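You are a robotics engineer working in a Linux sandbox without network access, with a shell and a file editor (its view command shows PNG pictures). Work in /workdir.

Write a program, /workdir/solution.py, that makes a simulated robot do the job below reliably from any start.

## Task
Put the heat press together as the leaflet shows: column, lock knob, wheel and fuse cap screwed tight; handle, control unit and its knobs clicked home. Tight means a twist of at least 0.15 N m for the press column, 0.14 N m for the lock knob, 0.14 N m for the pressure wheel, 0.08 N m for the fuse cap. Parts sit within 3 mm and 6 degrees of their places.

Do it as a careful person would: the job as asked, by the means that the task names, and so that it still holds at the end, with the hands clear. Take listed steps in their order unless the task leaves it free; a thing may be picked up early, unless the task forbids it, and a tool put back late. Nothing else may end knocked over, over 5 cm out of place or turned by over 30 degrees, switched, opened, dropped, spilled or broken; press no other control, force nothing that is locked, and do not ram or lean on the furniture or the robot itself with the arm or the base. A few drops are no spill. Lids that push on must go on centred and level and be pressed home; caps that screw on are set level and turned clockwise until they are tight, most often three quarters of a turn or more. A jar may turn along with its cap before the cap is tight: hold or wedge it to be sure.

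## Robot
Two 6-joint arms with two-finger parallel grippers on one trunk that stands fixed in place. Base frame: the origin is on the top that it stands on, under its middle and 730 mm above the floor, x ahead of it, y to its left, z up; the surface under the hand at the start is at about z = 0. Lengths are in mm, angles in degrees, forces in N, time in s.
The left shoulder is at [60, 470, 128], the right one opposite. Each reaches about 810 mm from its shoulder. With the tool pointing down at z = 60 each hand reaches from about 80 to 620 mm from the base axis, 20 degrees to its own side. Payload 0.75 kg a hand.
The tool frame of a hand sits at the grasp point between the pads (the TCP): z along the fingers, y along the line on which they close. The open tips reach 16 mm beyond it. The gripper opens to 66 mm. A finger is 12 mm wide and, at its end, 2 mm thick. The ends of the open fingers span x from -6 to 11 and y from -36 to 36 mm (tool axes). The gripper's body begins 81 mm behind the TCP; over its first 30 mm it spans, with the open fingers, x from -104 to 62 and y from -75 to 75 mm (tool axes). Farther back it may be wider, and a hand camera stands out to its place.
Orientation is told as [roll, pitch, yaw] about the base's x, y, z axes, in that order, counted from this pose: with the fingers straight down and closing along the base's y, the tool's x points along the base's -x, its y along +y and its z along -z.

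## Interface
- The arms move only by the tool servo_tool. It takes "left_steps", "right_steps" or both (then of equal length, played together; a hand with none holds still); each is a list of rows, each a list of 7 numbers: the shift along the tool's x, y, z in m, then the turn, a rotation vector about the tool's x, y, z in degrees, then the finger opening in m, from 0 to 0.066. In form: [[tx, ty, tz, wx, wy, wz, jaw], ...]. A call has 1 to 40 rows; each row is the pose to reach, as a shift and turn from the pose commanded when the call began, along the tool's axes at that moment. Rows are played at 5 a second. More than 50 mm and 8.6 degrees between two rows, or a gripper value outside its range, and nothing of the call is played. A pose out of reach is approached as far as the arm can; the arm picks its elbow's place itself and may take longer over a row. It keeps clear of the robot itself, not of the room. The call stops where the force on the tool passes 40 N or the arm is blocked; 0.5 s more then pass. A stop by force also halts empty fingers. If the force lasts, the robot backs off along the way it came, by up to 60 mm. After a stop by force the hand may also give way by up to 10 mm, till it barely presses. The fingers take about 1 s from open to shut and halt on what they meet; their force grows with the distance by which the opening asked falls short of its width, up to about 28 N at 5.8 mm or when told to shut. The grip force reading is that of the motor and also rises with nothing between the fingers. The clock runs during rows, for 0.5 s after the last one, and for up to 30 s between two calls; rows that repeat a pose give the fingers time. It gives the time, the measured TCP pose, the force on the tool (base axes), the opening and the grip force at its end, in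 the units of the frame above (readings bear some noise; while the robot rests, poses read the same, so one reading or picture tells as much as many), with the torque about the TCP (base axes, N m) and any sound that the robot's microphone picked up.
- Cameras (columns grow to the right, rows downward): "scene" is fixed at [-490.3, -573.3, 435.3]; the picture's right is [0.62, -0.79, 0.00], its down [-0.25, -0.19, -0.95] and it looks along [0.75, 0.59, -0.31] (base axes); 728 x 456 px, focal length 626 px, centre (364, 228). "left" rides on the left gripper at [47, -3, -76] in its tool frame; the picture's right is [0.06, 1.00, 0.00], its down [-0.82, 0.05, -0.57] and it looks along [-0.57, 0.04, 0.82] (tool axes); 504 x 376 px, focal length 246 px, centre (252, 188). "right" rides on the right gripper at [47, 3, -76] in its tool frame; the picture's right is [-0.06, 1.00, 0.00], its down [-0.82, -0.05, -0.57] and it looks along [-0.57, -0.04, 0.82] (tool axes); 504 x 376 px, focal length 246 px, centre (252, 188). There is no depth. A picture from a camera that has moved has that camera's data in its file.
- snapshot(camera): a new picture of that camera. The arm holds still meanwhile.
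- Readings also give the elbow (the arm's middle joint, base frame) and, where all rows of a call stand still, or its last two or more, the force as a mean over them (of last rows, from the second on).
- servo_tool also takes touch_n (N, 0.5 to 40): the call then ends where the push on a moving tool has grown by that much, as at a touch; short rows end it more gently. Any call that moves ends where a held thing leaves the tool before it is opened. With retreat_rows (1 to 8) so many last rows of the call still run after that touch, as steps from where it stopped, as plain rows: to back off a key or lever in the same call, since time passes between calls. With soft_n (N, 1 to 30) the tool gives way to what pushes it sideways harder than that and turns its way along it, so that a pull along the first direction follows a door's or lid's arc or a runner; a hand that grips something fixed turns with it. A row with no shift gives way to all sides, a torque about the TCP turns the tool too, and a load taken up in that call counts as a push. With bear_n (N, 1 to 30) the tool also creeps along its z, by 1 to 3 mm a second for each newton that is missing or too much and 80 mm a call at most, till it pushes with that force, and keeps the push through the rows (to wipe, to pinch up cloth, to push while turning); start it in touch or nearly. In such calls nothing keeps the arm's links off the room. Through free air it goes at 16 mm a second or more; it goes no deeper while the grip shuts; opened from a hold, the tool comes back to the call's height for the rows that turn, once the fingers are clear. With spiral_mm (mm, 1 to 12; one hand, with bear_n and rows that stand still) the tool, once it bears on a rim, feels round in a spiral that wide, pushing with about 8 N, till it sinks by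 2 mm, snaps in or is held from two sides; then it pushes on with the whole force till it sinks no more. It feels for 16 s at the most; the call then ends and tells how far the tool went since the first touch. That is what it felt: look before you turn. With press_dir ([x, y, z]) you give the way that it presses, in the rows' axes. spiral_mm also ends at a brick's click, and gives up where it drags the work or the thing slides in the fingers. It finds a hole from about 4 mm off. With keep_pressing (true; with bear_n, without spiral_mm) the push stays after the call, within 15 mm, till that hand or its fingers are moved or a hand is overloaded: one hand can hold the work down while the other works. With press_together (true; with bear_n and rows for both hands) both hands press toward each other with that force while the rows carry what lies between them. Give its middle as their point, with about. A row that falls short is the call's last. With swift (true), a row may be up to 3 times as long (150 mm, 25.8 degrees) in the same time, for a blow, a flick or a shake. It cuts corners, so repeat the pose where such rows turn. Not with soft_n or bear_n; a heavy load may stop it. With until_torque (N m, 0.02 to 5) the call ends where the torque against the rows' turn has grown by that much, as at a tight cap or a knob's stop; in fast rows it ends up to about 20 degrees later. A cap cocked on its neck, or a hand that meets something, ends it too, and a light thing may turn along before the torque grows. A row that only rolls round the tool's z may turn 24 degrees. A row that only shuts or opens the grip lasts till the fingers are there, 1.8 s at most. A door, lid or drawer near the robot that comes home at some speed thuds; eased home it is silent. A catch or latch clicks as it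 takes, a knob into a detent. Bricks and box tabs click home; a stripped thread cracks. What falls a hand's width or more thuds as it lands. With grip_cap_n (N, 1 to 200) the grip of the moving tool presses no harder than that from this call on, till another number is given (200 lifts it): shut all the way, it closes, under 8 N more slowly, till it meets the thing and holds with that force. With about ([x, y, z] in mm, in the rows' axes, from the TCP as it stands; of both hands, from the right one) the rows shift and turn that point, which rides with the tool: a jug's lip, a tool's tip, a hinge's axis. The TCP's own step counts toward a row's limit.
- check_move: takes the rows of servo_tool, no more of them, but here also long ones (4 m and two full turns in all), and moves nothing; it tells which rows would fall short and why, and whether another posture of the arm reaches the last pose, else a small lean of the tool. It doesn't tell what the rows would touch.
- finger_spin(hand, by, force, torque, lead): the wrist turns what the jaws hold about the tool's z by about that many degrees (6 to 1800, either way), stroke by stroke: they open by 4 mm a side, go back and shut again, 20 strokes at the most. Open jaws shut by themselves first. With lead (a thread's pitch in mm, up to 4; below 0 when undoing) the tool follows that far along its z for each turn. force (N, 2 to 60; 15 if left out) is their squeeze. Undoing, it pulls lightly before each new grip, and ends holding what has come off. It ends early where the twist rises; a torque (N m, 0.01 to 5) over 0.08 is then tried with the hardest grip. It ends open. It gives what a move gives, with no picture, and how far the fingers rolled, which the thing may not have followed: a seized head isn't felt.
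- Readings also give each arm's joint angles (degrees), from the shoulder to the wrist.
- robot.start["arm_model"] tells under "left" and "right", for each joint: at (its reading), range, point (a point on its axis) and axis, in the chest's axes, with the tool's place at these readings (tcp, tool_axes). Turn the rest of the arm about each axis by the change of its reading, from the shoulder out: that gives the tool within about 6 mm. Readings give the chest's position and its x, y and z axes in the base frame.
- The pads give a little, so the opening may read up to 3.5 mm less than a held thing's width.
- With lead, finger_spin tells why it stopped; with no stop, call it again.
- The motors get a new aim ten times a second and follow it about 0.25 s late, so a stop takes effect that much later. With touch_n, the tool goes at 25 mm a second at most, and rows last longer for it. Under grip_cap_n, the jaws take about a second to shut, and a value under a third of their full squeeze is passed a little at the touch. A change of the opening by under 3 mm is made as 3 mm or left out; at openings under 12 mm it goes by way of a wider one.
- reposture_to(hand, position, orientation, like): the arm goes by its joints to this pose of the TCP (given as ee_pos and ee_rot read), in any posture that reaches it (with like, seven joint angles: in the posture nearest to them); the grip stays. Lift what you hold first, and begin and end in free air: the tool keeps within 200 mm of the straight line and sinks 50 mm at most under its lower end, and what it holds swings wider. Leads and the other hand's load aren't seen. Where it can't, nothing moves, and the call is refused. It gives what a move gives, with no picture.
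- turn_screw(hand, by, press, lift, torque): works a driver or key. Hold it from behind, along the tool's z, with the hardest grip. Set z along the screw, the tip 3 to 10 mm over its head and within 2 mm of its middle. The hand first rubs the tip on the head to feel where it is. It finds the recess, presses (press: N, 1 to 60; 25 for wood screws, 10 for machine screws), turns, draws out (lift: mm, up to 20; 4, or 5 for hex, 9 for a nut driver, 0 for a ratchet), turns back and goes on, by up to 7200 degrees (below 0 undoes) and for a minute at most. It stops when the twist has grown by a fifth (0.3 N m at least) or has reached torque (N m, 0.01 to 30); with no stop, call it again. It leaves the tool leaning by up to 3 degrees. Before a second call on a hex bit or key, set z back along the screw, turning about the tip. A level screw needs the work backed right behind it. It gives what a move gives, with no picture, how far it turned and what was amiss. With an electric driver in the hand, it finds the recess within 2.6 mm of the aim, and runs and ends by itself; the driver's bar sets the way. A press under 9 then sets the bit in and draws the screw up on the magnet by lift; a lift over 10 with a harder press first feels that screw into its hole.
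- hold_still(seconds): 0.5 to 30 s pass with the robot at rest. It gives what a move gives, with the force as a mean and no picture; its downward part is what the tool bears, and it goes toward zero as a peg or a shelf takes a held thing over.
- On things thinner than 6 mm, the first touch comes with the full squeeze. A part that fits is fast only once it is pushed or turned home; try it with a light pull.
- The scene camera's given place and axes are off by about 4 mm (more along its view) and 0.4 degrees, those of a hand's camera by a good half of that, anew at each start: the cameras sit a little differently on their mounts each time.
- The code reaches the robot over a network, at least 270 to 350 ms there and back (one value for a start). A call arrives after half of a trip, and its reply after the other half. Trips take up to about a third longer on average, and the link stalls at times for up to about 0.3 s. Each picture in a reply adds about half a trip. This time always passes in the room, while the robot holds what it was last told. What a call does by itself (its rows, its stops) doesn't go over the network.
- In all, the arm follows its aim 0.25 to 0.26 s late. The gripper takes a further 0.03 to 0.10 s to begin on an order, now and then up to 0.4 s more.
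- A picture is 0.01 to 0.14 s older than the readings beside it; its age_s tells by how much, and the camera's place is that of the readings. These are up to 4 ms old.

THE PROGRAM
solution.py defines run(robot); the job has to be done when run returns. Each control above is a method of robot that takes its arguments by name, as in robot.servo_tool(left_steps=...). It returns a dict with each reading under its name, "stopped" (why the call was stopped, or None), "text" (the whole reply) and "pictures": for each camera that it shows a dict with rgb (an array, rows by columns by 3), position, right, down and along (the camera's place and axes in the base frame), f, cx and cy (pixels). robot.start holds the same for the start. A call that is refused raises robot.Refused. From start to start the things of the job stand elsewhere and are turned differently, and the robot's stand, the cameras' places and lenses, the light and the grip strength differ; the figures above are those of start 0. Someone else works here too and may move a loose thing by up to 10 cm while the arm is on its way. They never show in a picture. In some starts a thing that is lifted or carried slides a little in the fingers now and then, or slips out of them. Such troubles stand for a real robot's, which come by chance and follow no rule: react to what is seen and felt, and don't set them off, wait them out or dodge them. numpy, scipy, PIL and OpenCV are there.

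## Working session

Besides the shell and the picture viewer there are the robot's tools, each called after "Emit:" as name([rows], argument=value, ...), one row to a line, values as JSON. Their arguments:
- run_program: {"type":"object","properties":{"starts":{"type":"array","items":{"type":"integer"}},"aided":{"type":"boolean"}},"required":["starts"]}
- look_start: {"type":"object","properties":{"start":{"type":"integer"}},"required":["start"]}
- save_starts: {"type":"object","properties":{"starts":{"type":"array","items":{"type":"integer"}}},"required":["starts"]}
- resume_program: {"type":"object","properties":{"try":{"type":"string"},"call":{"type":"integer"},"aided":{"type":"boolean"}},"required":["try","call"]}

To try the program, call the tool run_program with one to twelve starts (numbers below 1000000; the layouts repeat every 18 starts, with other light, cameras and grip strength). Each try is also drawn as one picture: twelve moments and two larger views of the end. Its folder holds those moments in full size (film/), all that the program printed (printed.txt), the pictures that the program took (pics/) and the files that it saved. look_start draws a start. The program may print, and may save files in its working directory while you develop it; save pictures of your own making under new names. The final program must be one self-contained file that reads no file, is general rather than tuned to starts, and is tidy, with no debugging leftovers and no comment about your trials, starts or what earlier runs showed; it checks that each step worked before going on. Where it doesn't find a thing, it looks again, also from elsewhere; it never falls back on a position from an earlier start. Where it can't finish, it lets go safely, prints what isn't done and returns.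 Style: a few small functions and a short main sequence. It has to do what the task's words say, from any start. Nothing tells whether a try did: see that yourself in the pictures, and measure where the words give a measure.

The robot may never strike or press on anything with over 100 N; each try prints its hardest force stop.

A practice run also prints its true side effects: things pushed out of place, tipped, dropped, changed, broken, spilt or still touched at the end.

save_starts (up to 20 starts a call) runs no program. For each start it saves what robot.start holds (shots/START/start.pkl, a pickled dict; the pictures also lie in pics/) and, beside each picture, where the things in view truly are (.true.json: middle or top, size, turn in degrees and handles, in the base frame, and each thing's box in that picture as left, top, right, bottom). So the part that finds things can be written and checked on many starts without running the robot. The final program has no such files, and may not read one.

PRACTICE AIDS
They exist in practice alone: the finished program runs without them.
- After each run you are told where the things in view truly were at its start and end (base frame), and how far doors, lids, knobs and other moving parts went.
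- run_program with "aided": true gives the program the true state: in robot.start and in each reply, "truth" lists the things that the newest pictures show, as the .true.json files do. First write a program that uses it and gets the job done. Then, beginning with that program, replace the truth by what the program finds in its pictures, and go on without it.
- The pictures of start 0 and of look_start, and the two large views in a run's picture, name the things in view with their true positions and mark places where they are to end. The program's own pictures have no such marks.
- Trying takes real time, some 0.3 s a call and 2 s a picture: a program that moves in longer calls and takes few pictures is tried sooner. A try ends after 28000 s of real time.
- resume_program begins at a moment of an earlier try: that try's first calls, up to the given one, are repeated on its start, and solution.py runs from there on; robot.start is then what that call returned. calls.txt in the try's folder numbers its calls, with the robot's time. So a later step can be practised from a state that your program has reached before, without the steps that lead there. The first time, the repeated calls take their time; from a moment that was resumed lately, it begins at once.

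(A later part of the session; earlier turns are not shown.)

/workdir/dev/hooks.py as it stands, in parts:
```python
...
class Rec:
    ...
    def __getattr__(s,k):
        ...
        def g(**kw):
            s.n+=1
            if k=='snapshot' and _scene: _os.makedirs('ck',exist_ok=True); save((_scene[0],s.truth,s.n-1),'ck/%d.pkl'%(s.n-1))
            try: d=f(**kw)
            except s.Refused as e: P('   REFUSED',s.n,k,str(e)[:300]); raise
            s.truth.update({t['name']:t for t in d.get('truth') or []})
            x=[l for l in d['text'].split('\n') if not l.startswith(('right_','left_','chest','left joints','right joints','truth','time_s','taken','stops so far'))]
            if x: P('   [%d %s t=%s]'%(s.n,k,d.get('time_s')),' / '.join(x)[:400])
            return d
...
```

```bash
cd /workdir; cat dev/seg.sh dev/at.sh; dev/seg.sh 036_start39 'CHECKPOINT found' 'TROUBLE 200' | cut -c1-210
```

```text
#!/bin/bash
# dev/seg.sh RUN 'start pattern' 'end pattern' [grep -E filter] : first such segment, compact
awk -v a="$2" -v b="$3" '$0~a{p=1} p{print} p&&$0~b{exit}' /workdir/runs/$1/out.txt | grep -E "${4:-.}" | sed 's/  */ /g; s/\[ /[/g; s/ \]/]/g; s/-0\. /0 /g; s/-0\.\]/0]/g; s/\. / /g; s/\.\]/]/g' | cut -c1-${5:-150}
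#!/bin/bash
# dev/at.sh RUN pattern before after [filter] [width]
grep -m1 -B$3 -A$4 -E "$2" /workdir/runs/$1/out.txt | grep -E "${5:-.}" | sed 's/  */ /g; s/\[ /[/g; s/ \]/]/g; s/-0\. /0 /g; s/-0\.\]/0]/g; s/\. / /g; s/\.\]/]/g' | cut -c1-${6:-130}
== CHECKPOINT found call 49
 53 locate press column: 0.67 s0.86 q0.78 (464 354) U0 | 0.27 s0.35 q0.78 (463 354) U1
 53 see press column q0.89 n122 d[-0.4 -0.3 4.7 -0.1 -0.1 1] err [-1 -9.5 -2.1] tilt 0/0.1
 53 see press column q0.79 n120 d[-0.5 -1 4 -0.1 -0.1 -0.1] err [-1 -9.7 -2.1] tilt 0/0.1
##### press column left cost 1 lean 0 True
 55 see press column q0.72 n122 d[0.1 -0.4 0.2 0 0 0] err [-1 -9.8 -2] tilt 0/0.1
 60 see press column q0.81 n199 d[-0.1 0 2.2 -0.1 -0.1 0.1] err [-0.9 -9.8 -2] tilt 0/0.2
 at grasp [-0.04 -0.63 -0.6 -0.18 0.46 0.09]
 width 23.3
 63 load press column q0.59 n97 d[-1.9 -0.2 0.1 -0.1 1.2 0] err [-1.1 -9.7 -2.5] tilt 1/1.4
 65 load press column q0.38 n93 d[1.5 0.2 0 0 -0.7 0] err [-1.4 -9.7 -2.3] tilt 1/0.6
 65 see base q0.93 n278 d[0.4 -0.4 0.1 0.1 0.1 0] err [-2.3 -10 -0.4] tilt 0/0.2
 settle 1.3 1.0 0.3
 dipped to 1.8/-3.0 [0.68 -0.74 1.81]
 peck 0 stuck at 1.8 [0.69 -0.75 9.84] [-8.8 8.2 7.1]
 80 see base q0.88 n276 d[-0.3 -0.2 0 0.1 0.1 0] err [-2.5 -9.7 -0.4] tilt 0/0.2
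 80 see press column q0.00 n80 d[0.1 -0.4 -2.5 0.5 -0.4 0] err [28.6 -113.1 89] tilt 100/0.4
 82 see base q0.86 n117 d[0.2 0.1 -0.2 0.1 0 0] err [-2.5 -9.8 -0.4] tilt 0/0.2
 82 see press column q0.00 n76 d[-0.4 0 -0.4 0.1 -0.5 0] err [28.7 -113.2 89] tilt 100/0.4
 84 see base q0.80 n412 d[-0.5 0.7 0.4 0.1 0.1 0] err [-2.5 -9.7 -0.4] tilt 0/0.2
 84 see press column q0.00 n78 d[0 0 0 0 0 0] err [28.7 -113.1 89] tilt 100/0.4
 86 see base q0.94 n281 d[0.4 -0.4 0 -0.1 0.1 0.1] err [-2.5 -9.7 -0.4] tilt 0/0.2
 86 see press column q0.28 n108 d[-4.3 1.8 9.3 -2.4 0.1 0] err [28.6 -113.1 89] tilt 100/0.4
 seated? False [0.81 0.65 9.81 -0.33 0.15 0] press column [365.0, 272.0, 20.0] yaw 41.0 tilt 100 z [-3.0, 43.0] TRUE miss [-95.7 102.6 -13.4]
!!!!! TROUBLE 86 the press column does not sit in its place
 93 locate press column: 0.09 s0.26 q0.34 (426 72) L-87 | 0.08 s0.24 q0.34 (424 92) L93 | 0.08 s0.23 q0.35 (422 114) L96
 118 locate press column: 0.21 s0.38 q0.56 (366 262) L132 | 0.18 s0.38 q0.48 (234 162) L-84 | 0.18 s0.38 q0.46 (366 262) L-48
 118 see press column q0.39 n79 d[-7.3 -4.9 3.9 1.7 -0.4 0] err [0.7 -9.7 -8.1] tilt 100/90.0
 118 see press column q0.71 n88 d[-4.5 -1 3.1 -1.4 0.7 -0.6] err [-0.7 -8.3 -8.4] tilt 100/90.7
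 118 see press column q0.56 n51 d[2.8 0.4 -2.1 0.4 1.4 0] err [-0.3 -8.1 -9.8] tilt 100/92.2
 123 locate press column: 0.25 s0.39 q0.63 (376 254) L129 | 0.21 s0.39 q0.54 (376 254) L-51 | 0.19 s0.35 q0.54 (365 264) L133
 123 see press column q0.36 n83 d[7.7 0.6 -7.3 1.6 0 0] err [-0.3 -8.1 -9.8] tilt 100/92.2
 123 see press column q0.77 n117 d[-2.6 7.7 1.3 3.7 0.1 0.1] err [-1.3 -8.7 -9.7] tilt 100/92.2
 [124 check_move t=None] every row is in reach
 [125 check_move t=None] every row is in reach
 [126 check_move t=None] every row is in reach
 [127 check_move t=None] every row is in reach
 [128 check_move t=None] every row is in reach
 [129 check_move t=None] every row is in reach
 [130 check_move t=None] every row is in reach
 [131 check_move t=None] every row is in reach
 [132 check_move t=None] every row is in reach
 [133 check_move t=None] every row is in reach
 [134 check_move t=None] every row is in reach
 [135 check_move t=None] every row is in reach
 [136 check_move t=None] left hand would fall short: row 8, 9, 10 (row 8: joint 6 at its end (1 is at the shoulder); short by 6.0 mm and 43.0 degrees;
 [137 check_move t=None] left hand would fall short: row 8, 9, 10 (row 8: joint 6 at its end (1 is at the shoulder); short by 5.0 mm and 45.0 degrees;
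 [138 check_move t=None] every row is in reach
 [139 check_move t=None] right hand would fall short: row 8, 9, 10, 11, 12 (row 8: joint 6 at its end (1 is at the shoulder); short by 13.0 mm and 59.
 [140 check_move t=None] every row is in reach
 [141 check_move t=None] left hand would fall short: row 8, 9, 10 (row 8: joint 6 at its end (1 is at the shoulder); short by 4.0 mm and 43.0 degrees;
 [142 check_move t=None] every row is in reach
 [143 check_move t=None] left hand would fall short: row 8, 9, 10 (row 8: joint 6 at its end (1 is at the shoulder); short by 5.0 mm and 41.0 degrees;
 [144 check_move t=None] left hand would fall short: row 8, 9, 10 (row 8: joint 6 at its end (1 is at the shoulder); short by 7.0 mm and 41.0 degrees;
 [145 check_move t=None] left hand would fall short: row 8, 9, 10 (row 8: joint 6 at its end (1 is at the shoulder); short by 7.0 mm and 39.0 degrees;
 [146 check_move t=None] every row is in reach
 [147 check_move t=None] left hand would fall short: row 8, 9, 10 (row 8: joint 6 at its end (1 is at the shoulder); short by 4.0 mm and 43.0 degrees;
 [148 check_move t=None] left hand would fall short: row 8, 9, 10 (row 8: joint 6 at its end (1 is at the shoulder); short by 4.0 mm and 39.0 degrees;
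 [149 check_move t=None] left hand would fall short: row 8, 9, 10 (row 8: joint 6 at its end (1 is at the shoulder); short by 6.0 mm and 53.0 degrees;
 [150 check_move t=None] left hand would fall short: row 8, 9, 10 (row 8: joint 6 at its end (1 is at the shoulder); short by 1.0 mm and 17.0 degrees;
 [151 check_move t=None] left hand would fall short: row 8, 9, 10 (row 8: joint 6 at its end (1 is at the shoulder); short by 1.0 mm and 20.0 degrees;
 [152 check_move t=None] left hand would fall short: row 8, 9, 10 (row 8: joint 6 at its end (1 is at the shoulder); short by 6.0 mm and 58.0 degrees;
 [153 check_move t=None] every row is in reach
 [154 check_move t=None] every row is in reach
 [155 check_move t=None] every row is in reach
##### press column left cost 118 lean 80 True
 157 see press column q0.43 n139 d[0.6 -1 -1.3 0.1 -0.1 0] err [-1.3 -8.7 -9.7] tilt 100/92.2
!!!!! TROUBLE 157 the press column is not where it was
 164 locate press column: 0.24 s0.39 q0.62 (378 256) L129 | 0.21 s0.39 q0.54 (378 256) L-51 | 0.20 s0.35 q0.57 (364 263) L129
 164 see press column q0.44 n96 d[2.3 -6.5 -4.4 -0.8 0 0] err [-1.3 -8.7 -9.7] tilt 100/92.2
 164 see press column q0.77 n118 d[-0.8 -0.3 1.3 0.2 0 0] err [-1.5 -8 -9.7] tilt 100/92.2
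 [165 check_move t=None] every row is in reach
 [166 check_move t=None] every row is in reach
 [167 check_move t=None] every row is in reach
 [168 check_move t=None] every row is in reach
 [169 check_move t=None] every row is in reach
 [170 check_move t=None] every row is in reach
 [171 check_move t=None] every row is in reach
 [172 check_move t=None] every row is in reach
 [173 check_move t=None] every row is in reach
 [174 check_move t=None] every row is in reach
 [175 check_move t=None] every row is in reach
 [176 check_move t=None] every row is in reach
 [177 check_move t=None] left hand would fall short: row 8, 9, 10 (row 8: joint 6 at its end (1 is at the shoulder); short by 6.0 mm and 43.0 degrees;
 [178 check_move t=None] left hand would fall short: row 8, 9, 10 (row 8: joint 6 at its end (1 is at the shoulder); short by 5.0 mm and 45.0 degrees;
 [179 check_move t=None] every row is in reach
 [180 check_move t=None] right hand would fall short: row 8, 9, 10, 11, 12 (row 8: joint 6 at its end (1 is at the shoulder); short by 13.0 mm and 59.
 [181 check_move t=None] every row is in reach
 [182 check_move t=None] left hand would fall short: row 8, 9, 10 (row 8: joint 6 at its end (1 is at the shoulder); short by 4.0 mm and 43.0 degrees;
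 [183 check_move t=None] every row is in reach
 [184 check_move t=None] left hand would fall short: row 8, 9, 10 (row 8: joint 6 at its end (1 is at the shoulder); short by 4.0 mm and 41.0 degrees;
 [185 check_move t=None] left hand would fall short: row 8, 9, 10 (row 8: joint 6 at its end (1 is at the shoulder); short by 7.0 mm and 41.0 degrees;
 [186 check_move t=None] left hand would fall short: row 8, 9, 10 (row 8: joint 6 at its end (1 is at the shoulder); short by 7.0 mm and 39.0 degrees;
 [187 check_move t=None] every row is in reach
 [188 check_move t=None] every row is in reach
 [189 check_move t=None] left hand would fall short: row 8, 9, 10 (row 8: joint 6 at its end (1 is at the shoulder); short by 4.0 mm and 43.0 degrees;
 [190 check_move t=None] left hand would fall short: row 8, 9, 10 (row 8: joint 6 at its end (1 is at the shoulder); short by 4.0 mm and 39.0 degrees;
 [191 check_move t=None] left hand would fall short: row 8, 9, 10 (row 8: joint 6 at its end (1 is at the shoulder); short by 6.0 mm and 53.0 degrees;
 [192 check_move t=None] left hand would fall short: row 8, 9, 10 (row 8: joint 6 at its end (1 is at the shoulder); short by 1.0 mm and 17.0 degrees;
 [193 check_move t=None] left hand would fall short: row 8, 9, 10 (row 8: joint 6 at its end (1 is at the shoulder); short by 1.0 mm and 20.0 degrees;
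 [194 check_move t=None] left hand would fall short: row 8, 9, 10 (row 8: joint 6 at its end (1 is at the shoulder); short by 6.0 mm and 58.0 degrees;
 [195 check_move t=None] every row is in reach
 [196 check_move t=None] every row is in reach
 [197 check_move t=None] every row is in reach
 [198 check_move t=None] every row is in reach
##### press column left cost 118 lean 80 True
 200 see press column q0.45 n127 d[1.3 -0.6 -2.9 0.2 -0.2 0] err [-1.5 -8 -9.7] tilt 100/92.2
!!!!! TROUBLE 200 the press column is not where it was
```

```bash
cd /workdir && sed -i "s/if x: P('   \[%d %s t=%s\]'/if x and k!='check_move': P('   [%d %s t=%s]'/" dev/hooks.py; sed -i 's/| grep -E "${4:-.}"/| grep -v check_move | grep -E "${4:-.}"/' dev/seg.sh; sed -i 's/| grep -E "${5:-.}"/| grep -v check_move | grep -E "${5:-.}"/' dev/at.sh; cat dev/pecks.py; python3 dev/pecks.py 036
```

```text
import sys,re,glob
for d in sorted(sum((glob.glob('/workdir/runs/%s*'%a) for a in sys.argv[1:]),[])):
    o=[];cur=None
    for l in open(d+'/out.txt'):
        if l.startswith('#####'):
            m=re.match(r'##### (.*) (left|right) cost (\d+) lean (\d+) (.*)',l); w=m[1].split(); cur=[w[0] if w[-1]=='knob' else w[-1],m[4],0,'' if m[5]=='True' else '>']; o.append(cur)
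        elif 'peck' in l: cur[2]+=1
        elif 'TROUBLE' in l and cur: cur[3]+='!'
        elif l.startswith('   press ') and cur: cur[3]+='p'
        elif 'SLID' in l: cur[3]+='s'
    print(d.split('/')[-1],' '.join('%s%s:%s%s'%(n[:4],'/'+le if le!='0' else '',p or '',x) for n,le,p,x in o))
036_start36 colu:1 tube:1 plat/30:1 pad:1 head:1 spri:1 arm:3 whee/10:! whee/20:4s lock:1 rod/30:1 grip/40:1 unit:> unit/40:5 fuse/40:1p!p time/30:1sp heat/20:7 cap/40:1
036_start37 colu:1 tube/10:1 plat/60:1s pad:! pad:1 head:1s spri:1 arm:2 whee/40:1 lock/40:1 rod/50:1 grip/110:> grip/60:1 unit/40:1p fuse/30:1p time/40:1p heat/10:1 cap/30:1
036_start39 colu:1! colu/80:! colu/80:! colu/80:! colu/80:! unit/10:2 fuse/20:1p time/10:1 heat/10:1 cap/20:1s
036_start40 colu/20:1 tube/60:1 plat:1 pad:1 head:1 spri:1 arm:2 whee/50:1 lock/20:1 rod/50:1 grip/90:1 unit/20:4sp fuse/10:1p time/20:1 heat/20:1 cap/10:1p
036_start41 colu/20:1 tube/30:1 plat:1 pad:1 head:1 spri:1 arm/10:2 whee/30:1 lock:1 rod/20:1 grip/100:>! grip/100:>! grip/100:>! grip/90:1 unit/10:4 fuse:1p time/10:1 heat/20:1p cap:1
036_start42 colu:2 tube:1 plat:1! plat:1! plat:1! plat:1 pad:1 head:1 spri:1 arm:3 whee/10:1 lock/20:> lock:1! lock/20:! lock/10:! lock/20:! lock/20:9! unit:8 fuse/10:1p time/10:1 heat:1 cap/10:1p
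036_start44 colu:1s tube/10:1 plat/30:2 pad:1 head:1 spri:1 arm:2 whee/40:1 lock/30:1 rod/50:1 grip/60:1 unit:1 fuse/10:1p time/60:9! time/60:9! time/60:1 heat/40:9! heat/40:1 cap/10:9! cap/10:9! cap/10:9! cap/10:9! cap/10:9!
036_start47 colu:1 tube:1s plat/40:9ss! plat/20:9s! plat:1 pad:1 head/10:1 spri/20:1 arm:2 whee/20:2 lock/30:1! lock:3 rod/20:1 grip/70:1 unit:> unit/10:1 fuse/40:1p time/30:1 heat/10:1 cap/30:1
```

```bash
cd /workdir && dev/seg.sh 036_start42 '##### lock' 'TROUBLE 789' 'lock|peck|dipp|thud|settle|width|grasp|column'; echo; dev/seg.sh 036_start47 '##### lock' 'strokes' 'lock|peck|dipp|thud|settle|width|grasp'
```

```text
##### lock knob right cost 106 lean 20 [250 -30 0]
 709 see lock knob q0.98 n63 d[-0.4 0.3 0 0 0 -0.4] err [0.3 1.7 -0.9] tilt 0/0.0
 settle 2.0 0.4
 715 see lock knob q0.58 n85 d[-0.1 -0.6 -2.8 0.1 -0.1 0] err [0.3 1.7 -1] tilt 0/0.0
 at grasp [0.44 0.44 -0.5 0.37 0.06 0.09]
 width 30.2
 718 load lock knob q0.92 n58 d[0 -0.2 0 0 -0.4 0] err [1.2 2.4 -0.4] tilt 0/0.9
 720 load lock knob q0.86 n57 d[0 0 0 0 -0.2 0] err [-0.1 1.3 -0.6] tilt 1/0.3
 settle 1.4 0.6 0.5 1.0 0.9 0.7 0.6 0.6
 dipped to 0.1/-4.0 [0.98 0.64 0.06]
 738 locate lock knob: 0.81 s1.15 q0.70 (250 -30) U0 | 0.24 s0.35 q0.70 (251 -29) U45 | 0.20 s0.64 q0.32 (246 -30) L180
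 738 see lock knob q0.93 n59 d[0.7 0.8 -1.1 0 0 0.1] err [0.4 1.8 -0.5] tilt 0/0.0
 738 see lock knob q0.70 n60 d[0 -0.5 -1.9 0.1 0 0] err [0.3 1.4 -0.8] tilt 0/0.0
##### lock knob left cost 1 lean 0 True
 741 see lock knob q0.70 n76 d[0 0.7 -1.2 0 0 -0.1] err [0.3 1.9 -0.9] tilt 0/0.0
 settle 1.7 0.5
 747 see lock knob q0.66 n99 d[0.1 0.2 -0.4 0 0 0.4] err [0.3 1.9 -0.9] tilt 0/0.0
 at grasp [-0.92 -0.72 -1.21 -0.09 0.09 0.52]
 width 30.2
 750 load lock knob q0.00 n68 d[0 0 0 0 0 0] err [0.6 3.5 -4.8] tilt 0/0.2
 752 load lock knob q0.12 n67 d[0.1 -0.7 0 -0.1 0 0] err [-0.5 4 -4.7] tilt 0/0.2
 settle 1.3 0.2
 dipped to 2.2/1.5 [0.37 -0.38 2.18]
 peck 0 stuck at 2.2 [0.56 -0.22 9.67] [11.8 -10.1 8.9]
 [761 servo_tool t=1644.8] heard: thud
 764 see lock knob q0.12 n63 d[-0.9 2 -1.6 -0.3 -0.3 0] err [-44.4 168 156.4] tilt 90/0.6
 766 see lock knob q0.13 n59 d[0 -0.2 0 0 0 0] err [-44.4 168 156.4] tilt 90/0.6
 768 see lock knob q0.17 n58 d[-2.4 -0.5 -2.2 0.2 -0.4 0] err [-44.4 168 156.4] tilt 90/0.6
 770 see lock knob q0.19 n61 d[-2.7 -0.3 -3.2 0.1 -0.5 0] err [-44.4 168 156.4] tilt 90/0.6
 seated? False [0.57 -0.13 9.74 -0.31 -0.52 0] lock knob [444.0, -21.0, 16.0] yaw 175.0 tilt 90 z [-4.0, 36.0] TRUE miss [33.7 -165.3 -135]
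!!!!! TROUBLE 770 the lock knob does not sit in its place
 777 locate lock knob: 0.64 s1.10 q0.58 (444 -14) U0 | 0.44 s0.67 q0.65 (446 -24) L99 | 0.42 s0.67 q0.62 (446 -24) L-81
 777 see lock knob q0.81 n25 d[0.2 -3.8 1.2 0.8 2.9 0.2] err [0.5 4.1 -2.5] tilt 90/3.0
 777 see lock knob q0.77 n25 d[1.6 -3.8 -5.9 0.5 1 0.1] err [0.6 3.7 -3] tilt 90/4.2
##### lock knob left cost 40 lean 20 True
 779 see lock knob q0.29 n74 d[0.5 -0.1 -1.7 1.3 1.4 -0.2] err [0.6 3.7 -3] tilt 90/4.2
!!!!! TROUBLE 779 the lock knob is not where it was
 787 locate lock knob: 0.54 s1.00 q0.54 (444 -16) U0 | 0.33 s0.58 q0.57 (444 -24) L-92 | 0.33 s0.58 q0.57 (444 -24) L88
 787 see lock knob q0.56 n61 d[3.5 -0.8 1.5 2.3 -10.9 -0.2] err [0.9 3.8 -3.4] tilt 90/11.2
 787 see lock knob q0.49 n62 d[0.1 0.6 0.7 -1.5 1.4 0.4] err [0.9 3.8 -3.4] tilt 90/11.2
##### lock knob left cost 45 lean 10 True
 789 see lock knob q0.32 n76 d[0.9 1 -2.6 -0.5 0.4 -0.7] err [0.9 3.8 -3.4] tilt 90/11.2
!!!!! TROUBLE 789 the lock knob is not where it was

##### lock knob left cost 57 lean 30 True
 1046 see lock knob q0.75 n74 d[1.3 -1.3 -0.4 0 0.1 0.1] err [-9.6 1.1 -1] tilt 0/0.0
 settle 2.7 1.2
 1055 see lock knob q0.63 n90 d[0.8 0.5 1.4 0 0.1 0.1] err [-9.4 1.2 -0.9] tilt 0/0.1
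 at grasp [3.01 -0.25 3.09 -0.02 0.43 0.1]
 width 30.8
 1058 load lock knob q0.32 n56 d[0 0 0 -0.1 -0.2 0] err [-8.5 1.3 -0.2] tilt 0/0.2
 1060 load lock knob q0.24 n58 d[0.5 0.2 0.2 0.1 -1.9 0] err [-10.6 0.1 -0.4] tilt 0/1.7
 settle 1.2 1.8 0.9 0.5 0.3
 dipped to 1.8/1.5 [0.91 -1.71 1.82]
 peck 0 stuck at 1.3 [0.83 -1.65 8.86] [4.3 -8.5 8.2]
 1073 see lock knob q0.58 n61 d[-7.3 -1.6 -0.9 0.4 -1 0] err [-8.3 -1.1 -3.8] tilt 28/1.9
 1075 see lock knob q0.57 n52 d[-0.5 -0.2 1.5 0 -0.1 0] err [-8.4 -1.1 -3.1] tilt 28/2.0
 seated? True [2.93 3.82 6.47 -1.04 1.69 0] lock knob [307.0, 94.0, 172.0] yaw -68.0 tilt 28 z [151.0, 192.0] TRUE miss [-4.1 3.1 9]
!!!!! TROUBLE 1075 the lock knob does not sit in its place
 1082 locate lock knob: 0.23 s0.35 q0.67 (299 93) U-57 | 0.04 s0.26 q0.15 (436 130) U0 | 0.03 s0.26 q0.11 (442 130) L180
 1082 see lock knob q0.65 n56 d[1.3 0.7 0.9 4.7 -3 -0.4] err [-8.4 -1.7 -2.3] tilt 28/6.9
 1082 see lock knob q0.80 n64 d[-1.5 0.4 3 -1 -3 0.4] err [-9.4 -0.1 0] tilt 28/8.8
##### lock knob left cost 8 lean 0 True
 1084 see lock knob q0.89 n69 d[0.7 -0.2 -2.2 0.7 -1.1 0.1] err [-9.3 -0.4 -0.8] tilt 28/10.1
 settle 1.4 0.5
 settle 1.2 1.0 0.7
 1092 see lock knob q0.62 n85 d[0.3 0 -0.6 0.3 -0.4 -0.1] err [-9.3 -0.5 -1.1] tilt 28/10.6
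 at grasp [0.76 -0.78 1.4 -0.18 1.31 0.03]
 width 31.2
 1095 load lock knob q0.46 n60 d[0.6 0.5 0.1 0 -1.3 0] err [-8.3 -0.8 -0.4] tilt 27/11.5
 1097 load lock knob q0.51 n54 d[0.2 0.6 0 0 -0.5 0] err [-7.9 -0.2 -1] tilt 17/0.2
 settle 0.9 0.3
 dipped to 6.9/1.5 [-0.51 -0.47 6.9]
 peck 0 stuck at 6.9 [-0.41 -0.53 14.39] [-4.6 7.1 9.9]
 1106 load lock knob q0.30 n53 d[0.2 -0.2 0.1 0 0.1 0] err [-9 0.2 -1.3] tilt 12/0.6
 settle 0.5 0.6 0.5 1.5 1.0 0.9 0.8 1.7
 dipped to 6.9/0.9 [0.91 0.57 6.89]
 peck 1 stuck at 6.9 [0.57 0.1 14.38] [-0.4 0.4 12.8]
 1120 load lock knob q0.23 n52 d[0.1 -0.2 0.1 0 0.2 0] err [-8.7 -0.1 -1.6] tilt 11/0.4
 settle 0.7 0.2
 dipped to 0.5/0.9 [-1.17 0.21 0.51]
 peck 2 stuck at -1.3 [-0.46 0.41 6.21] [8.2 -13.3 5.1]
 1129 see lock knob q0.90 n62 d[0.5 -0.2 0 0.1 0.1 0] err [-7.6 -1.1 -1.1] tilt 0/0.2
 1131 see lock knob q0.94 n62 d[0.4 -0.2 -0.6 0.2 -0.1 0] err [-7.5 -1.3 -1.9] tilt 0/0.0
 seated? True [-0.17 0.33 5.6 0.01 -0.01 0] lock knob [310.0, 91.0, 170.0] yaw -97.0 tilt 0 z [158.0, 181.0] TRUE miss [-1.1 0.1 7]
```

```bash
cd /workdir && python3 dev/mont.py runs/036_start42/o/0747_see_knob.jpg runs/036_start42/o/0750_load_knob.jpg runs/036_start42/o/0752_load_knob.jpg runs/036_start47/o/1055_see_knob.jpg runs/036_start47/o/1058_load_knob.jpg runs/036_start47/o/1060_load_knob.jpg -c 2; cat src/b_shape.py src/d_fit.py
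```

```text
# ---------------------------------------------------------------- shapes

COLOURS = {"pale": (190, 190, 190), "teal": (50, 135, 142), "black": (50, 50, 53),
           "hole": (20, 35, 38), "red": (190, 68, 60), "blue": (55, 92, 180),
           "orange": (225, 135, 55), "gold": (160, 130, 45), "wood": (185, 148, 100),
           "yellow": (225, 185, 70), "metal": (170, 170, 175), "white": (215, 212, 205),
           "mirror": (np.nan,) * 3}
CIRCLE = 1.005 * np.array([(np.cos(a), np.sin(a)) for a in np.arange(24) * np.pi / 12]) / 2
SQUARE = np.array([(1, 1), (-1, 1), (-1, -1), (1, -1)]) / 2


@dataclass(eq=False)
class Solid:
    """A convex solid between a lower and an upper outline."""
    colour: str
    lower: np.ndarray
    upper: np.ndarray

    def __post_init__(self):
        lower, upper, count = self.lower, self.upper, len(self.lower)
        next_lower, next_upper = np.roll(lower, -1, 0), np.roll(upper, -1, 0)
        sides = unit(np.cross(next_lower - lower, upper - lower))
        self.normals = np.vstack([sides, UP, -UP])
        self.offsets = np.r_[(sides * lower).sum(1), upper[0, 2], -lower[0, 2]]
        self.corners = np.vstack([lower, upper])
        self.centre = self.corners.mean(0)
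        self.radius = norm(self.corners - self.centre, axis=1).max()
        up, sharp = np.tile(UP, (count, 1)), np.ones(count)
        # An edge is its two ends, the normals of its two faces and whether it is a crease.
        self.edges = np.c_[upper, next_upper, sides, up, sharp]
        if upper[0, 2] - lower[0, 2] > .5:
            self.edges = np.vstack([
                self.edges, np.c_[lower, next_lower, sides, -up, sharp],
                np.c_[lower, upper, sides, np.roll(sides, 1, 0), sharp * (count == 4)]])


def prism(colour, outline, z0, z1, at=(0, 0), top=None):
    rings = (outline, z0), (outline if top is None else top, z1)
    return Solid(colour, *(np.c_[np.add(ring, at), np.full(len(ring), z)] for ring, z in rings))


def box(colour, length, width, z0, z1, at=(0, 0)):
    return prism(colour, SQUARE * (length, width), z0, z1, at)


def drum(colour, diameter, z0, z1, at=(0, 0), top=None):
    return prism(colour, CIRCLE * diameter, z0, z1, at, CIRCLE * (top or diameter))


def rim(colour, length, width, wall, z0, z1, at=(0, 0)):
    x, y = at
    return [solid for k in (-.5, .5) for solid in (
        box(colour, wall, width, z0, z1, (x + k * (length - wall), y)),
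        box(colour, length, wall, z0, z1, (x, y + k * (width - wall))))]


def finger(side, opening):
    def outline(x0, x1, y0, y1):
        return (np.array([(x1, y1), (x0, y1), (x0, y0), (x1, y0)]) * (1, side))[::side]
    return prism("black", outline(-14.4, 17.4, 3.87, 19.2), -25, 14.25, (0, side * opening / 2),
                 top=outline(-.3, 9.7, -.06, 1.46))


# ---------------------------------------------------------------- fitting outlines to pictures

def channel_sum(values):
    return values[..., 0] + values[..., 1] + values[..., 2]


def tint(rgb):
    """Log brightness and two hues, which shade hardly changes."""
    rgb = np.asarray(rgb, np.float32)
    total = np.maximum(channel_sum(rgb), 0) + 40
    return np.stack([.35 * np.log(total), 2 * (rgb[..., 0] - rgb[..., 1]) / total,
                     2 * (rgb[..., 2] - rgb[..., 1]) / total], -1)


TINTS = tint(list(COLOURS.values()))


def white_balanced(rgb):
    """The picture with its greys made neutral and about as bright as the table."""
    pixels = rgb[::3, ::3].reshape(-1, 3).astype(float)
    low, high = pixels.min(1), pixels.max(1)
    greys = pixels[(low > 70) & (high < 250) & (low > .68 * high)]
    if len(greys) < 50:
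        return rgb.astype(np.float32)
    cast = np.median(greys / greys.mean(1, keepdims=True), 0)
    return (rgb / cast / np.clip(np.percentile(greys, 60) / 195, .75, 1.2)).astype(np.float32)


class View:
    """A hand camera's picture with the posture in which it was taken."""

    def __init__(self, hand, picture, q):
        self.hand, self.q, self.opening = hand, q, hand.width
        self.image = white_balanced(picture["rgb"])
        self.focal, self.centre = picture["f"], np.array([picture["cx"], picture["cy"]]) - .5
        self.hidden = self.finger_mask()

    @property
    def tool(self):
        return self.hand.frames(self.q)[-1]

    @property
    def camera(self):
        return self.tool @ self.hand.mount

    def pixels(self, points):
        return self.centre + self.focal * points[..., :2] / np.maximum(points[..., 2:], 1)

    def rays(self, pixels):
        return unit(np.c_[(pixels - self.centre) / self.focal, np.ones(len(pixels))])

    def shows(self, pixels):
        size = np.array(self.hidden.shape[::-1])
        u, v = np.clip(pixels.round(), 0, size - 1).astype(int).T
        return (pixels > 3).all(1) & (pixels < size - 4).all(1) & (self.hidden[v, u] == 0)

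    def finger_mask(self):
        blade = [(-.3, 0, 14.3), (9.7, 0, 14.3), (9.7, 1.5, 14.3), (20.5, 26, -40),
                 (-26, 7, -58), (-26, 60, -58), (20, 40, -55)]
        knuckle = [(19, 12, -29), (21, 17, -33), (22, 30, -33), (22, 50, -35), (10, 8, -55),
                   (20, 50, -55)]
        mask = np.zeros(self.image.shape[:2], np.uint8)
        for corners, side in product((blade, knuckle), (1, -1)):
            corners = np.add(corners, (0, self.opening / 2, 0)) * (1, side, 1)
            outline = self.pixels(apply(inverse(self.hand.mount), corners))
            cv2.fillConvexPoly(mask, cv2.convexHull(outline.round().astype(np.int32)), 1)
        return cv2.dilate(mask, np.ones((7, 7), np.uint8))


def cast_rays(scene, rays):
    """Distance and colour of what each ray meets first; the scene is in the camera's frame."""
    depth, colour = np.full(len(rays), np.inf), np.zeros(len(rays), int)
    for shape, frame in scene:
        eye, along = inverse(frame)[:3, 3], rays @ frame[:3, :3]
        for solid in shape:
            offset = solid.centre - eye
            near = np.flatnonzero(offset @ offset - (along @ offset) ** 2 < solid.radius ** 2)
            slope = along[near] @ solid.normals.T + 1e-12
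            cut = (solid.offsets - solid.normals @ eye) / slope
            entry = np.where(slope < 0, cut, -np.inf).max(1)
            hit = (entry < np.where(slope > 0, cut, np.inf).min(1)) & (entry > 0) \
                & (entry < depth[near])
            depth[near[hit]], colour[near[hit]] = entry[hit], list(COLOURS).index(solid.colour)
    return depth, colour


@dataclass
class Outline:
    """Points on a shape's visible edges, their normals in the picture and the step in tint there."""
    points: np.ndarray
    pixels: np.ndarray
    normals: np.ndarray
    steps: np.ndarray
    border: np.ndarray


def visible_outline(view, shape, frame, others, gap=3):
    edges = np.vstack([solid.edges for solid in shape])
    to_eye = inverse(frame)[:3, 3] - (edges[:, :3] + edges[:, 3:6]) / 2
    first, second = ((edges[:, k:k + 3] * to_eye).sum(1) > 0 for k in (6, 9))
    drawn = (first != second) | (first & second & (edges[:, 12] > 0))
    span = edges[:, 3:6] - edges[:, :3]
    length = norm(np.cross(span, to_eye), axis=1) / (to_eye ** 2).sum(1) * view.focal / gap * drawn
    ends = np.cumsum(length)
    marks = np.arange(.5, ends[-1])
    edge = np.searchsorted(ends, marks)
    points = edges[edge, 3:6] - ((ends[edge] - marks) / length[edge])[:, None] * span[edge]
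    seen = apply(frame, points)
    keep = (seen[:, 2] > 15) & view.shows(view.pixels(seen))
    points, seen, edge = points[keep], seen[keep], edge[keep]
    pixels = view.pixels(seen)
    normals = unit(view.pixels(apply(frame, points + 1e-3 * span[edge])) - pixels)[:, ::-1] * (1, -1)
    rays = view.rays(np.vstack([pixels, pixels - .7 * normals, pixels + .7 * normals]))
    depth, colour = (a.reshape(3, -1) for a in cast_rays([(shape, frame), *others], rays))
    keep = depth[0] > norm(seen, axis=1) - .6
    return Outline(points[keep], pixels[keep], normals[keep],
                   np.nan_to_num(TINTS[colour[2]] - TINTS[colour[1]])[keep], (colour[1] != colour[2])[keep])


def edge_scores(outline, change):
    """From 0 to 1, how well changes of tint (points x places x 3) match the outline's edges."""
    size = norm(outline.steps, axis=1)[:, None]
    coloured = (change * outline.steps[:, None]).sum(2) / (size ** 2 + 1e-6)
    plain = np.where(outline.border, .7, .35)[:, None] * np.tanh(norm(change, axis=2) / .08)
    return np.where(size > .15, np.tanh(2.5 * np.maximum(coloured, 0)), plain)


def sample(image, pixels):
    return cv2.remap(image, pixels.astype(np.float32), None, cv2.INTER_LINEAR,
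                     borderMode=cv2.BORDER_REPLICATE)


def best_slide(view, outline, reach):
    """The shift in the picture that lays the outline best on the edges there."""
    stride = max(reach / 16, 1)
    steps = np.arange(-reach, reach + .1, stride)
    slides = np.stack(np.meshgrid(steps, steps), -1).reshape(-1, 2)
    tints = tint(cv2.GaussianBlur(view.image, (0, 0), .7))
    places, across = outline.pixels[:, None] + slides, outline.normals[:, None] * (.7 + .6 * stride)
    scores = edge_scores(outline, sample(tints, places + across) - sample(tints, places - across))
    scores = np.where(sample(view.hidden, places) > 0, .2, scores).mean(0)
    return slides[np.argmax(scores * (1 - .15 * (slides ** 2).sum(1) / reach ** 2))]


def nearest_edges(view, outline, reach):
    """For each outline point the best edge across it: its distance in pixels and its score."""
    steps = np.arange(-reach - 1.5, reach + 1.6, .5)
    places = outline.pixels[:, None] + outline.normals[:, None] * steps[:, None]
    along = outline.normals[:, None, ::-1] * (1, -1)
    profile = sum(sample(view.image, places + k * along) for k in (-1, 0, 1)) / 3
    profile = cv2.GaussianBlur(profile, (5, 1), 1)
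    contrast, tints = norm(profile[:, 4:] - profile[:, :-4], axis=2), tint(profile)
    before, here, after = contrast[:, :-2], contrast[:, 1:-1], contrast[:, 2:]
    scores = edge_scores(outline, tints[:, 6:] - tints[:, :-6])
    scores *= (here >= before) & (here > after) & (sample(view.hidden, places)[:, 3:-3] == 0)
    peaks = steps[3:-3] + .25 * (before - after) / np.minimum(before - 2 * here + after, -1e-6)
    best = np.arange(len(scores)), np.argmax(scores * np.exp(-.4 * (steps[3:-3] / reach) ** 2), 1)
    return np.clip(peaks[best], -reach - 1, reach + 1), scores[best]


def pixel_jacobian(view, frame, points, directions):
    """How far the points move in the picture along the directions with a twist of the frame."""
    seen = apply(frame, points)
    slope = np.c_[directions, -(directions * seen[:, :2]).sum(1) / seen[:, 2]]
    slope = (slope * view.focal / seen[:, 2:]) @ frame[:3, :3]
    return np.c_[slope, np.cross(points, slope) * RAD]


@dataclass
class Fit:
    """A fitted pose, what the picture tells about its twist, and the share of edges found."""
    pose: np.ndarray
    information: np.ndarray
    quality: float = 0.
    count: int = 0

    @property
    def good(self):
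        return self.quality > .5 and self.quality * self.count > 8


def fit(view, shape, guess, covariance, others=()):
    """Moves a shape from the guess, as far as the covariance allows, onto the picture's edges."""
    to_camera = inverse(view.camera)
    others = [(other, to_camera @ frame) for other, frame in others]
    start, prior, twist = to_camera @ guess, np.linalg.inv(covariance), np.zeros(6)
    for reach in (None, 8, 5, 3, 2, 1.5):
        frame = start @ from_twist(twist)
        outline = visible_outline(view, shape, frame, others)
        if len(outline.points) < 8:
            return Fit(guess, np.zeros((6, 6)))
        jacobian = pixel_jacobian(view, frame, outline.points, outline.normals)
        doubt = 1.5 + 2.5 * np.sqrt(((jacobian @ covariance) * jacobian).sum(1).mean())
        if reach is None:
            slide = best_slide(view, outline, min(doubt, 45))
            gaps, scores, reach = outline.normals @ slide, np.ones(len(jacobian)), 100
        else:
            reach = min(reach, np.ceil(doubt))
            gaps, scores = nearest_edges(view, outline, reach)
        step = np.zeros(6)
        for scale in np.maximum(reach * np.array([.6, .4, .25, .2]), .45):
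            weights = scores ** 2 / (1 + ((gaps - jacobian @ step) / scale) ** 2) / min(scale, 1) / 2
            information = jacobian.T @ (jacobian * weights[:, None])
            step = np.linalg.solve(information + prior, jacobian.T @ (weights * gaps) - prior @ twist)
        twist = to_twist(from_twist(twist) @ from_twist(step))
    if twist @ prior @ twist > 80:
        return Fit(guess, np.zeros((6, 6)))
    found = ((np.abs(gaps - jacobian @ step) < 1) & (scores > .25))[outline.border]
    return Fit(guess @ from_twist(twist), information, found.sum() / (len(found) + 1), len(found))
```

View /workdir/view/m.png

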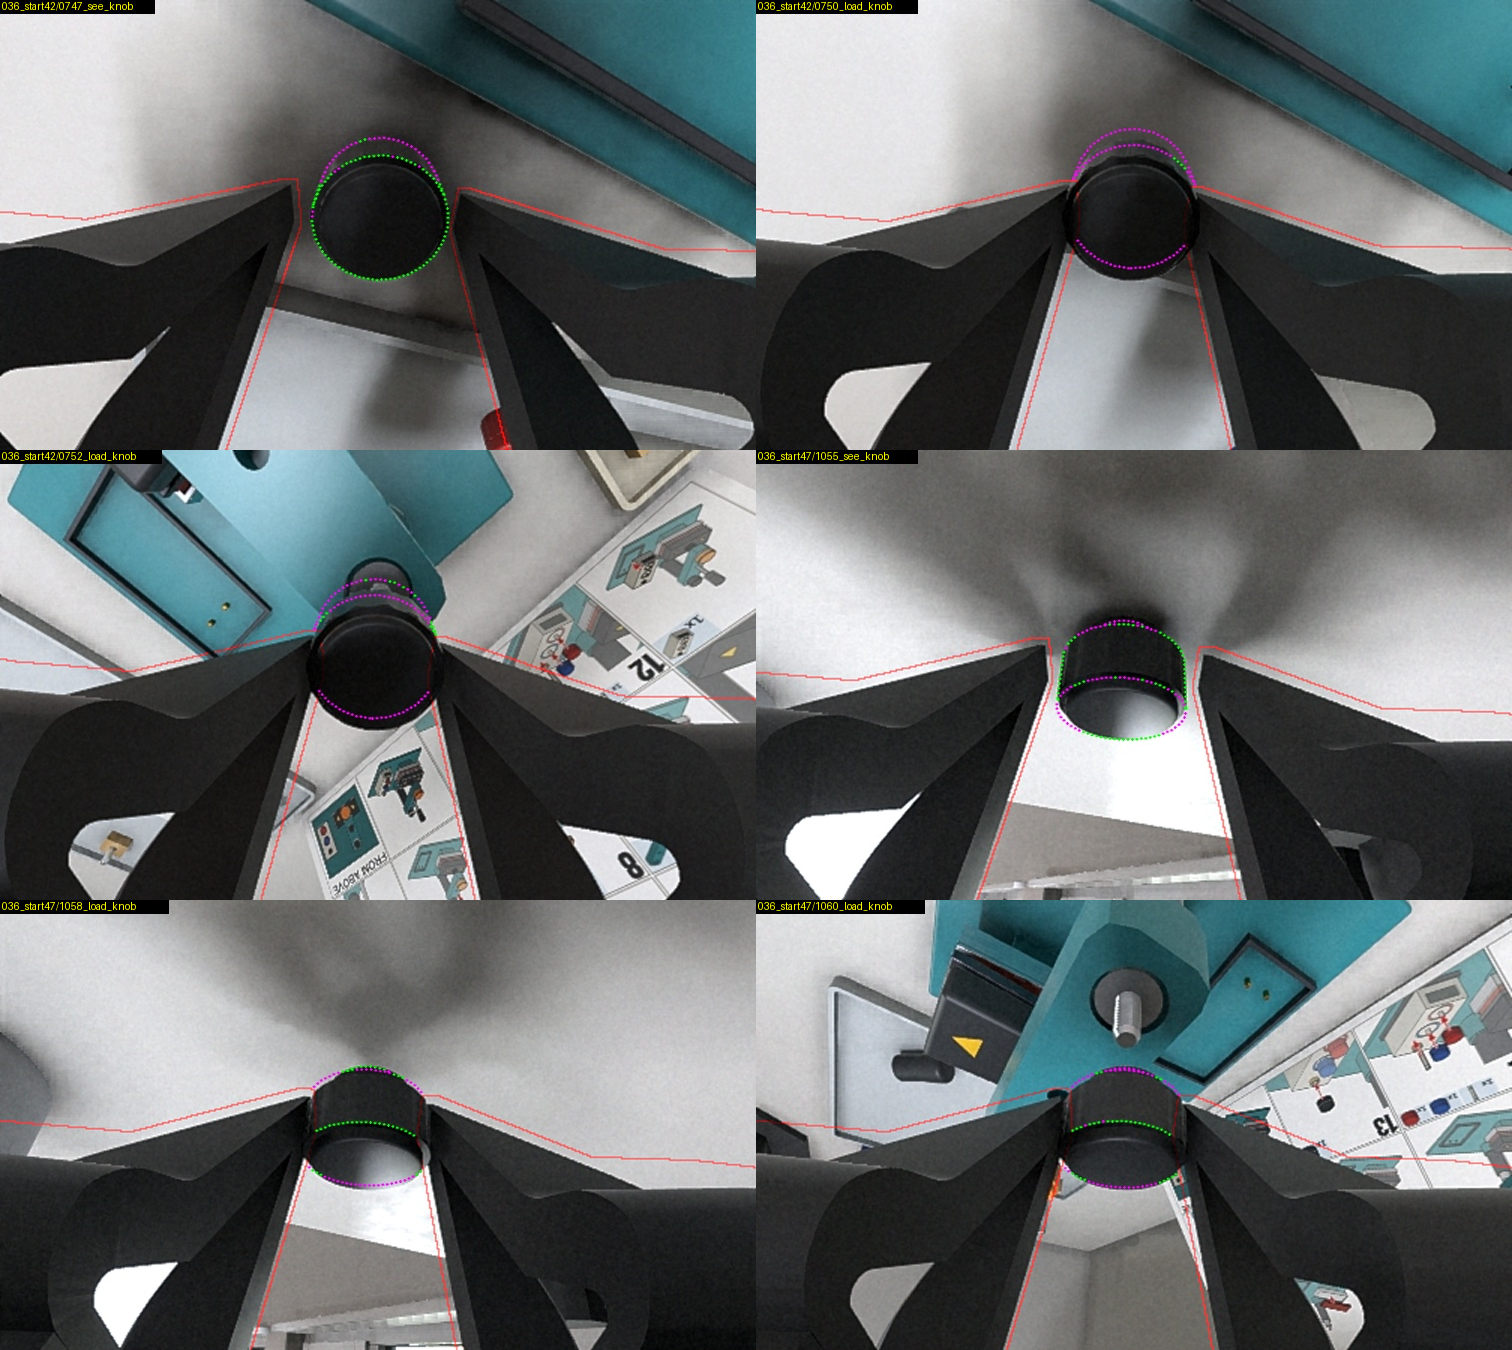

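```bash
cd /workdir && dev/seg.sh 036_start44 '##### control' 'TROUBLE 1201' 'unit|#|peck|home|seated|knob|snap|stopp|width|grasp' 140 | grep -v "see base" | head -70
```

```text
##### control unit right cost 15 lean 0 True
 901 see control unit q0.97 n405 d[-0.1 0.1 0.1 0 -0.1 0] err [1.5 -2 -0.2] tilt 0/0.1
 906 see control unit q0.93 n558 d[0.1 0 0.1 0.1 -0.1 0] err [1.5 -2 -0.2] tilt 0/0.1
 at grasp [0.5 0.7 -0.75 0.02 0.13 -0.07]
 width 55.5
 909 load control unit q0.91 n583 d[0.4 0.3 0.1 0.3 -0.1 -0.1] err [1.5 -2.3 -0.2] tilt 0/0.2
 913 load control unit q0.93 n557 d[0 -0.2 0 -0.2 0.1 -0.1] err [1 -2.7 -0.3] tilt 0/0.1
 918 load control unit q0.90 n598 d[0.3 0 0 0 -0.5 0] err [0.4 -3.1 0] tilt 1/0.6
 920 load control unit q0.92 n598 d[0 0 0 0 0 0] err [0.9 -3 0.1] tilt 1/0.5
 peck 0 stuck at 0.7 [-0.29 0.64 1.71] [9 15.9 1.7]
 [925 servo_tool t=2034.2] heard: snap
 930 see control unit q0.96 n370 d[0 0.4 0.3 -0.2 -0.2 0] err [1 -3.2 -0.3] tilt 0/0.8
 932 see control unit q0.92 n344 d[0 -0.1 0.8 -0.1 0.3 -0.1] err [1.1 -3.2 0] tilt 0/0.6
 seated? True [0.12 0.88 0.65 0.39 -0.52 -0.19] control unit [331.0, 0.0, 42.0] yaw -96.0 tilt 0 z [13.0, 70.0] TRUE miss [1.2 1.1 0]
== CHECKPOINT control unit real 1891 cpu 150 call 932
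##### fuse right cost 16 lean 10 True
 at grasp [-0.15 0.9 -0.25 -0.1 0.26 -0.2]
 width 4.7
 949 see control unit q0.92 n330 d[-0.1 0.2 -0.1 0.2 -0.2 0] err [0.9 -3.2 0] tilt 0/0.2
 peck 0 stuck at 0.1 [0.26 -0.12 24.57] [8.9 13.1 4.7]
 973 see control unit q0.94 n322 d[0.2 0 -0.1 0.1 -0.1 0] err [0.9 -3.3 -0.1] tilt 0/0.3
 [997 servo_tool t=2174.7] stopped in row 5 (right hand): the force on the tool passed its limit at 40 N (the readings are from after the st
 home False 1.1552376554007395
 1017 locate time knob: 0.10 s0.25 q0.42 (334 -208) L75 | 0.10 s0.25 q0.41 (334 -208) L-105 | 0.08 s0.33 q0.24 (336 -210) U0
 1044 locate time knob: 0.49 s0.77 q0.64 (334 -202) L-120 | 0.48 s0.77 q0.62 (334 -202) L60 | 0.35 s1.28 q0.27 (334 -202) U0
 1044 see time knob q0.84 n18 d[-0.2 -0.7 -0.5 -0.6 0 0] err [1.6 -2.5 0.1] tilt 89/90.0
 1044 see time knob q0.78 n17 d[-8.1 -5.6 0.6 -0.9 0 0] err [1.5 -2.8 0.2] tilt 89/90.0
 1044 see time knob q0.91 n21 d[-2.5 0.2 0.1 -0.2 0 0] err [1.7 -3 0.2] tilt 89/90.0
 1048 locate time knob: 0.56 s0.87 q0.64 (334 -202) L60 | 0.54 s0.87 q0.62 (334 -202) L-120 | 0.43 s1.30 q0.33 (334 -202) U0
 1048 see time knob q0.70 n43 d[0.7 -0.4 -0.1 -1.5 0 0] err [2.1 -3 0.1] tilt 89/90.0
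 1048 see time knob q0.87 n54 d[-2 0.1 0.3 -0.4 0 0] err [2.1 -2.8 0.2] tilt 89/90.0
##### time knob right cost 104 lean 60 True
 1050 see time knob q0.81 n61 d[-1 0 0.2 0.1 0 0] err [2.1 -2.8 0.2] tilt 89/90.0
 1056 see time knob q0.74 n85 d[-1.6 0.2 0.1 0 0 0] err [2.1 -2.8 0.3] tilt 89/90.0
 at grasp [-0.83 1.09 -0.35 -0.03 -0.38 -0.15]
 width 19.5
 1059 load time knob q0.98 n42 d[0.4 0.1 -0.1 0.1 -2 0] err [1.1 -3 0.2] tilt 89/88.0
 1061 load time knob q0.79 n42 d[0.2 0 0.1 0 -0.6 0] err [1 -2.8 0.7] tilt 177/0.1
 1061 see control unit q0.89 n334 d[0.2 -0.1 -0.6 0 0.1 0.1] err [1 -3.3 -0.3] tilt 0/0.3
 peck 0 stuck at 8.1 [1.13 -0.3 9.18] [-4.9 -7.2 12]
 1077 load time knob q0.95 n42 d[0 -0.1 0 -0.1 -0.2 0] err [1.2 -3.2 0.7] tilt 176/1.3
 1077 see control unit q0.84 n355 d[0 -0.1 -0.5 0 0.1 0.1] err [1 -3.2 -0.4] tilt 0/0.3
 peck 1 stuck at 8.6 [0.49 -0.89 9.62] [-6.9 -8.3 9]
 1090 load time knob q0.86 n42 d[0 0.1 0 0.1 -0.1 0] err [0.6 -3.1 0.6] tilt 177/0.7
 1090 see control unit q0.85 n366 d[-0.1 0.1 -0.2 0 0 0] err [1 -3.2 -0.5] tilt 0/0.3
 peck 2 stuck at 8.5 [1.3 0.43 9.56] [-9.3 -9.9 10.6]
 1106 load time knob q0.93 n42 d[-0.2 -0.1 -0.1 -0.1 0.9 0] err [1.4 -3.3 0.4] tilt 176/1.2
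 1106 see control unit q0.83 n358 d[-0.1 0 0 0 0 0] err [1 -3.2 -0.5] tilt 0/0.3
 peck 3 stuck at 8.7 [1.51 -1 9.69] [-11.7 -11.3 8.2]
 1122 load time knob q0.86 n42 d[0 0 0 0 0.2 0] err [1.1 -2.1 0.6] tilt 177/0.7
 1122 see control unit q0.85 n364 d[0 0.3 -0.1 -0.1 0 0] err [1 -3.2 -0.6] tilt 0/0.2
 peck 4 stuck at 8.4 [-0.15 -0.33 9.48] [-4.2 -4.3 9.4]
 1137 load time knob q0.88 n42 d[-0.1 0 0 -0.1 0.2 0] err [1 -2.7 0.1] tilt 176/1.6
 1137 see control unit q0.86 n353 d[0 0.1 -0.2 0 0.1 0] err [1 -3.2 -0.6] tilt 0/0.2
 peck 5 stuck at 8.5 [2.33 0.97 9.55] [0.5 -1 9.8]
 1152 load time knob q0.95 n42 d[0.1 0 0 0 -0.3 0] err [1.1 -3.1 0.7] tilt 178/0.3
 1152 see control unit q0.86 n372 d[-0.1 0 -0.1 0 0 0] err [1 -3.2 -0.6] tilt 0/0.2
 peck 6 stuck at 8.5 [0.61 -1.04 9.51] [-9.2 -8.9 11.8]
 1170 load time knob q0.93 n42 d[-0.1 0 0 0 0.3 0] err [1.3 -3 0.2] tilt 178/1.4
 1170 see control unit q0.87 n349 d[-0.1 0.1 0 0 0 0] err [1 -3.2 -0.6] tilt 0/0.2
 peck 7 stuck at 8.6 [-0.2 1.73 9.59] [-5.3 -7.5 10.4]
 1186 load time knob q0.84 n42 d[0 0 0 0 0.1 0] err [1.4 -3.1 0.5] tilt 178/0.2
 1186 see control unit q0.86 n352 d[-0.1 -0.1 -0.1 0 0.1 0] err [1 -3.2 -0.6] tilt 0/0.2
 peck 8 stuck at 8.6 [3.21 0.32 9.58] [-6.4 -8.1 10.5]
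!!!!! TROUBLE 1201 the time knob does not go into its place
```

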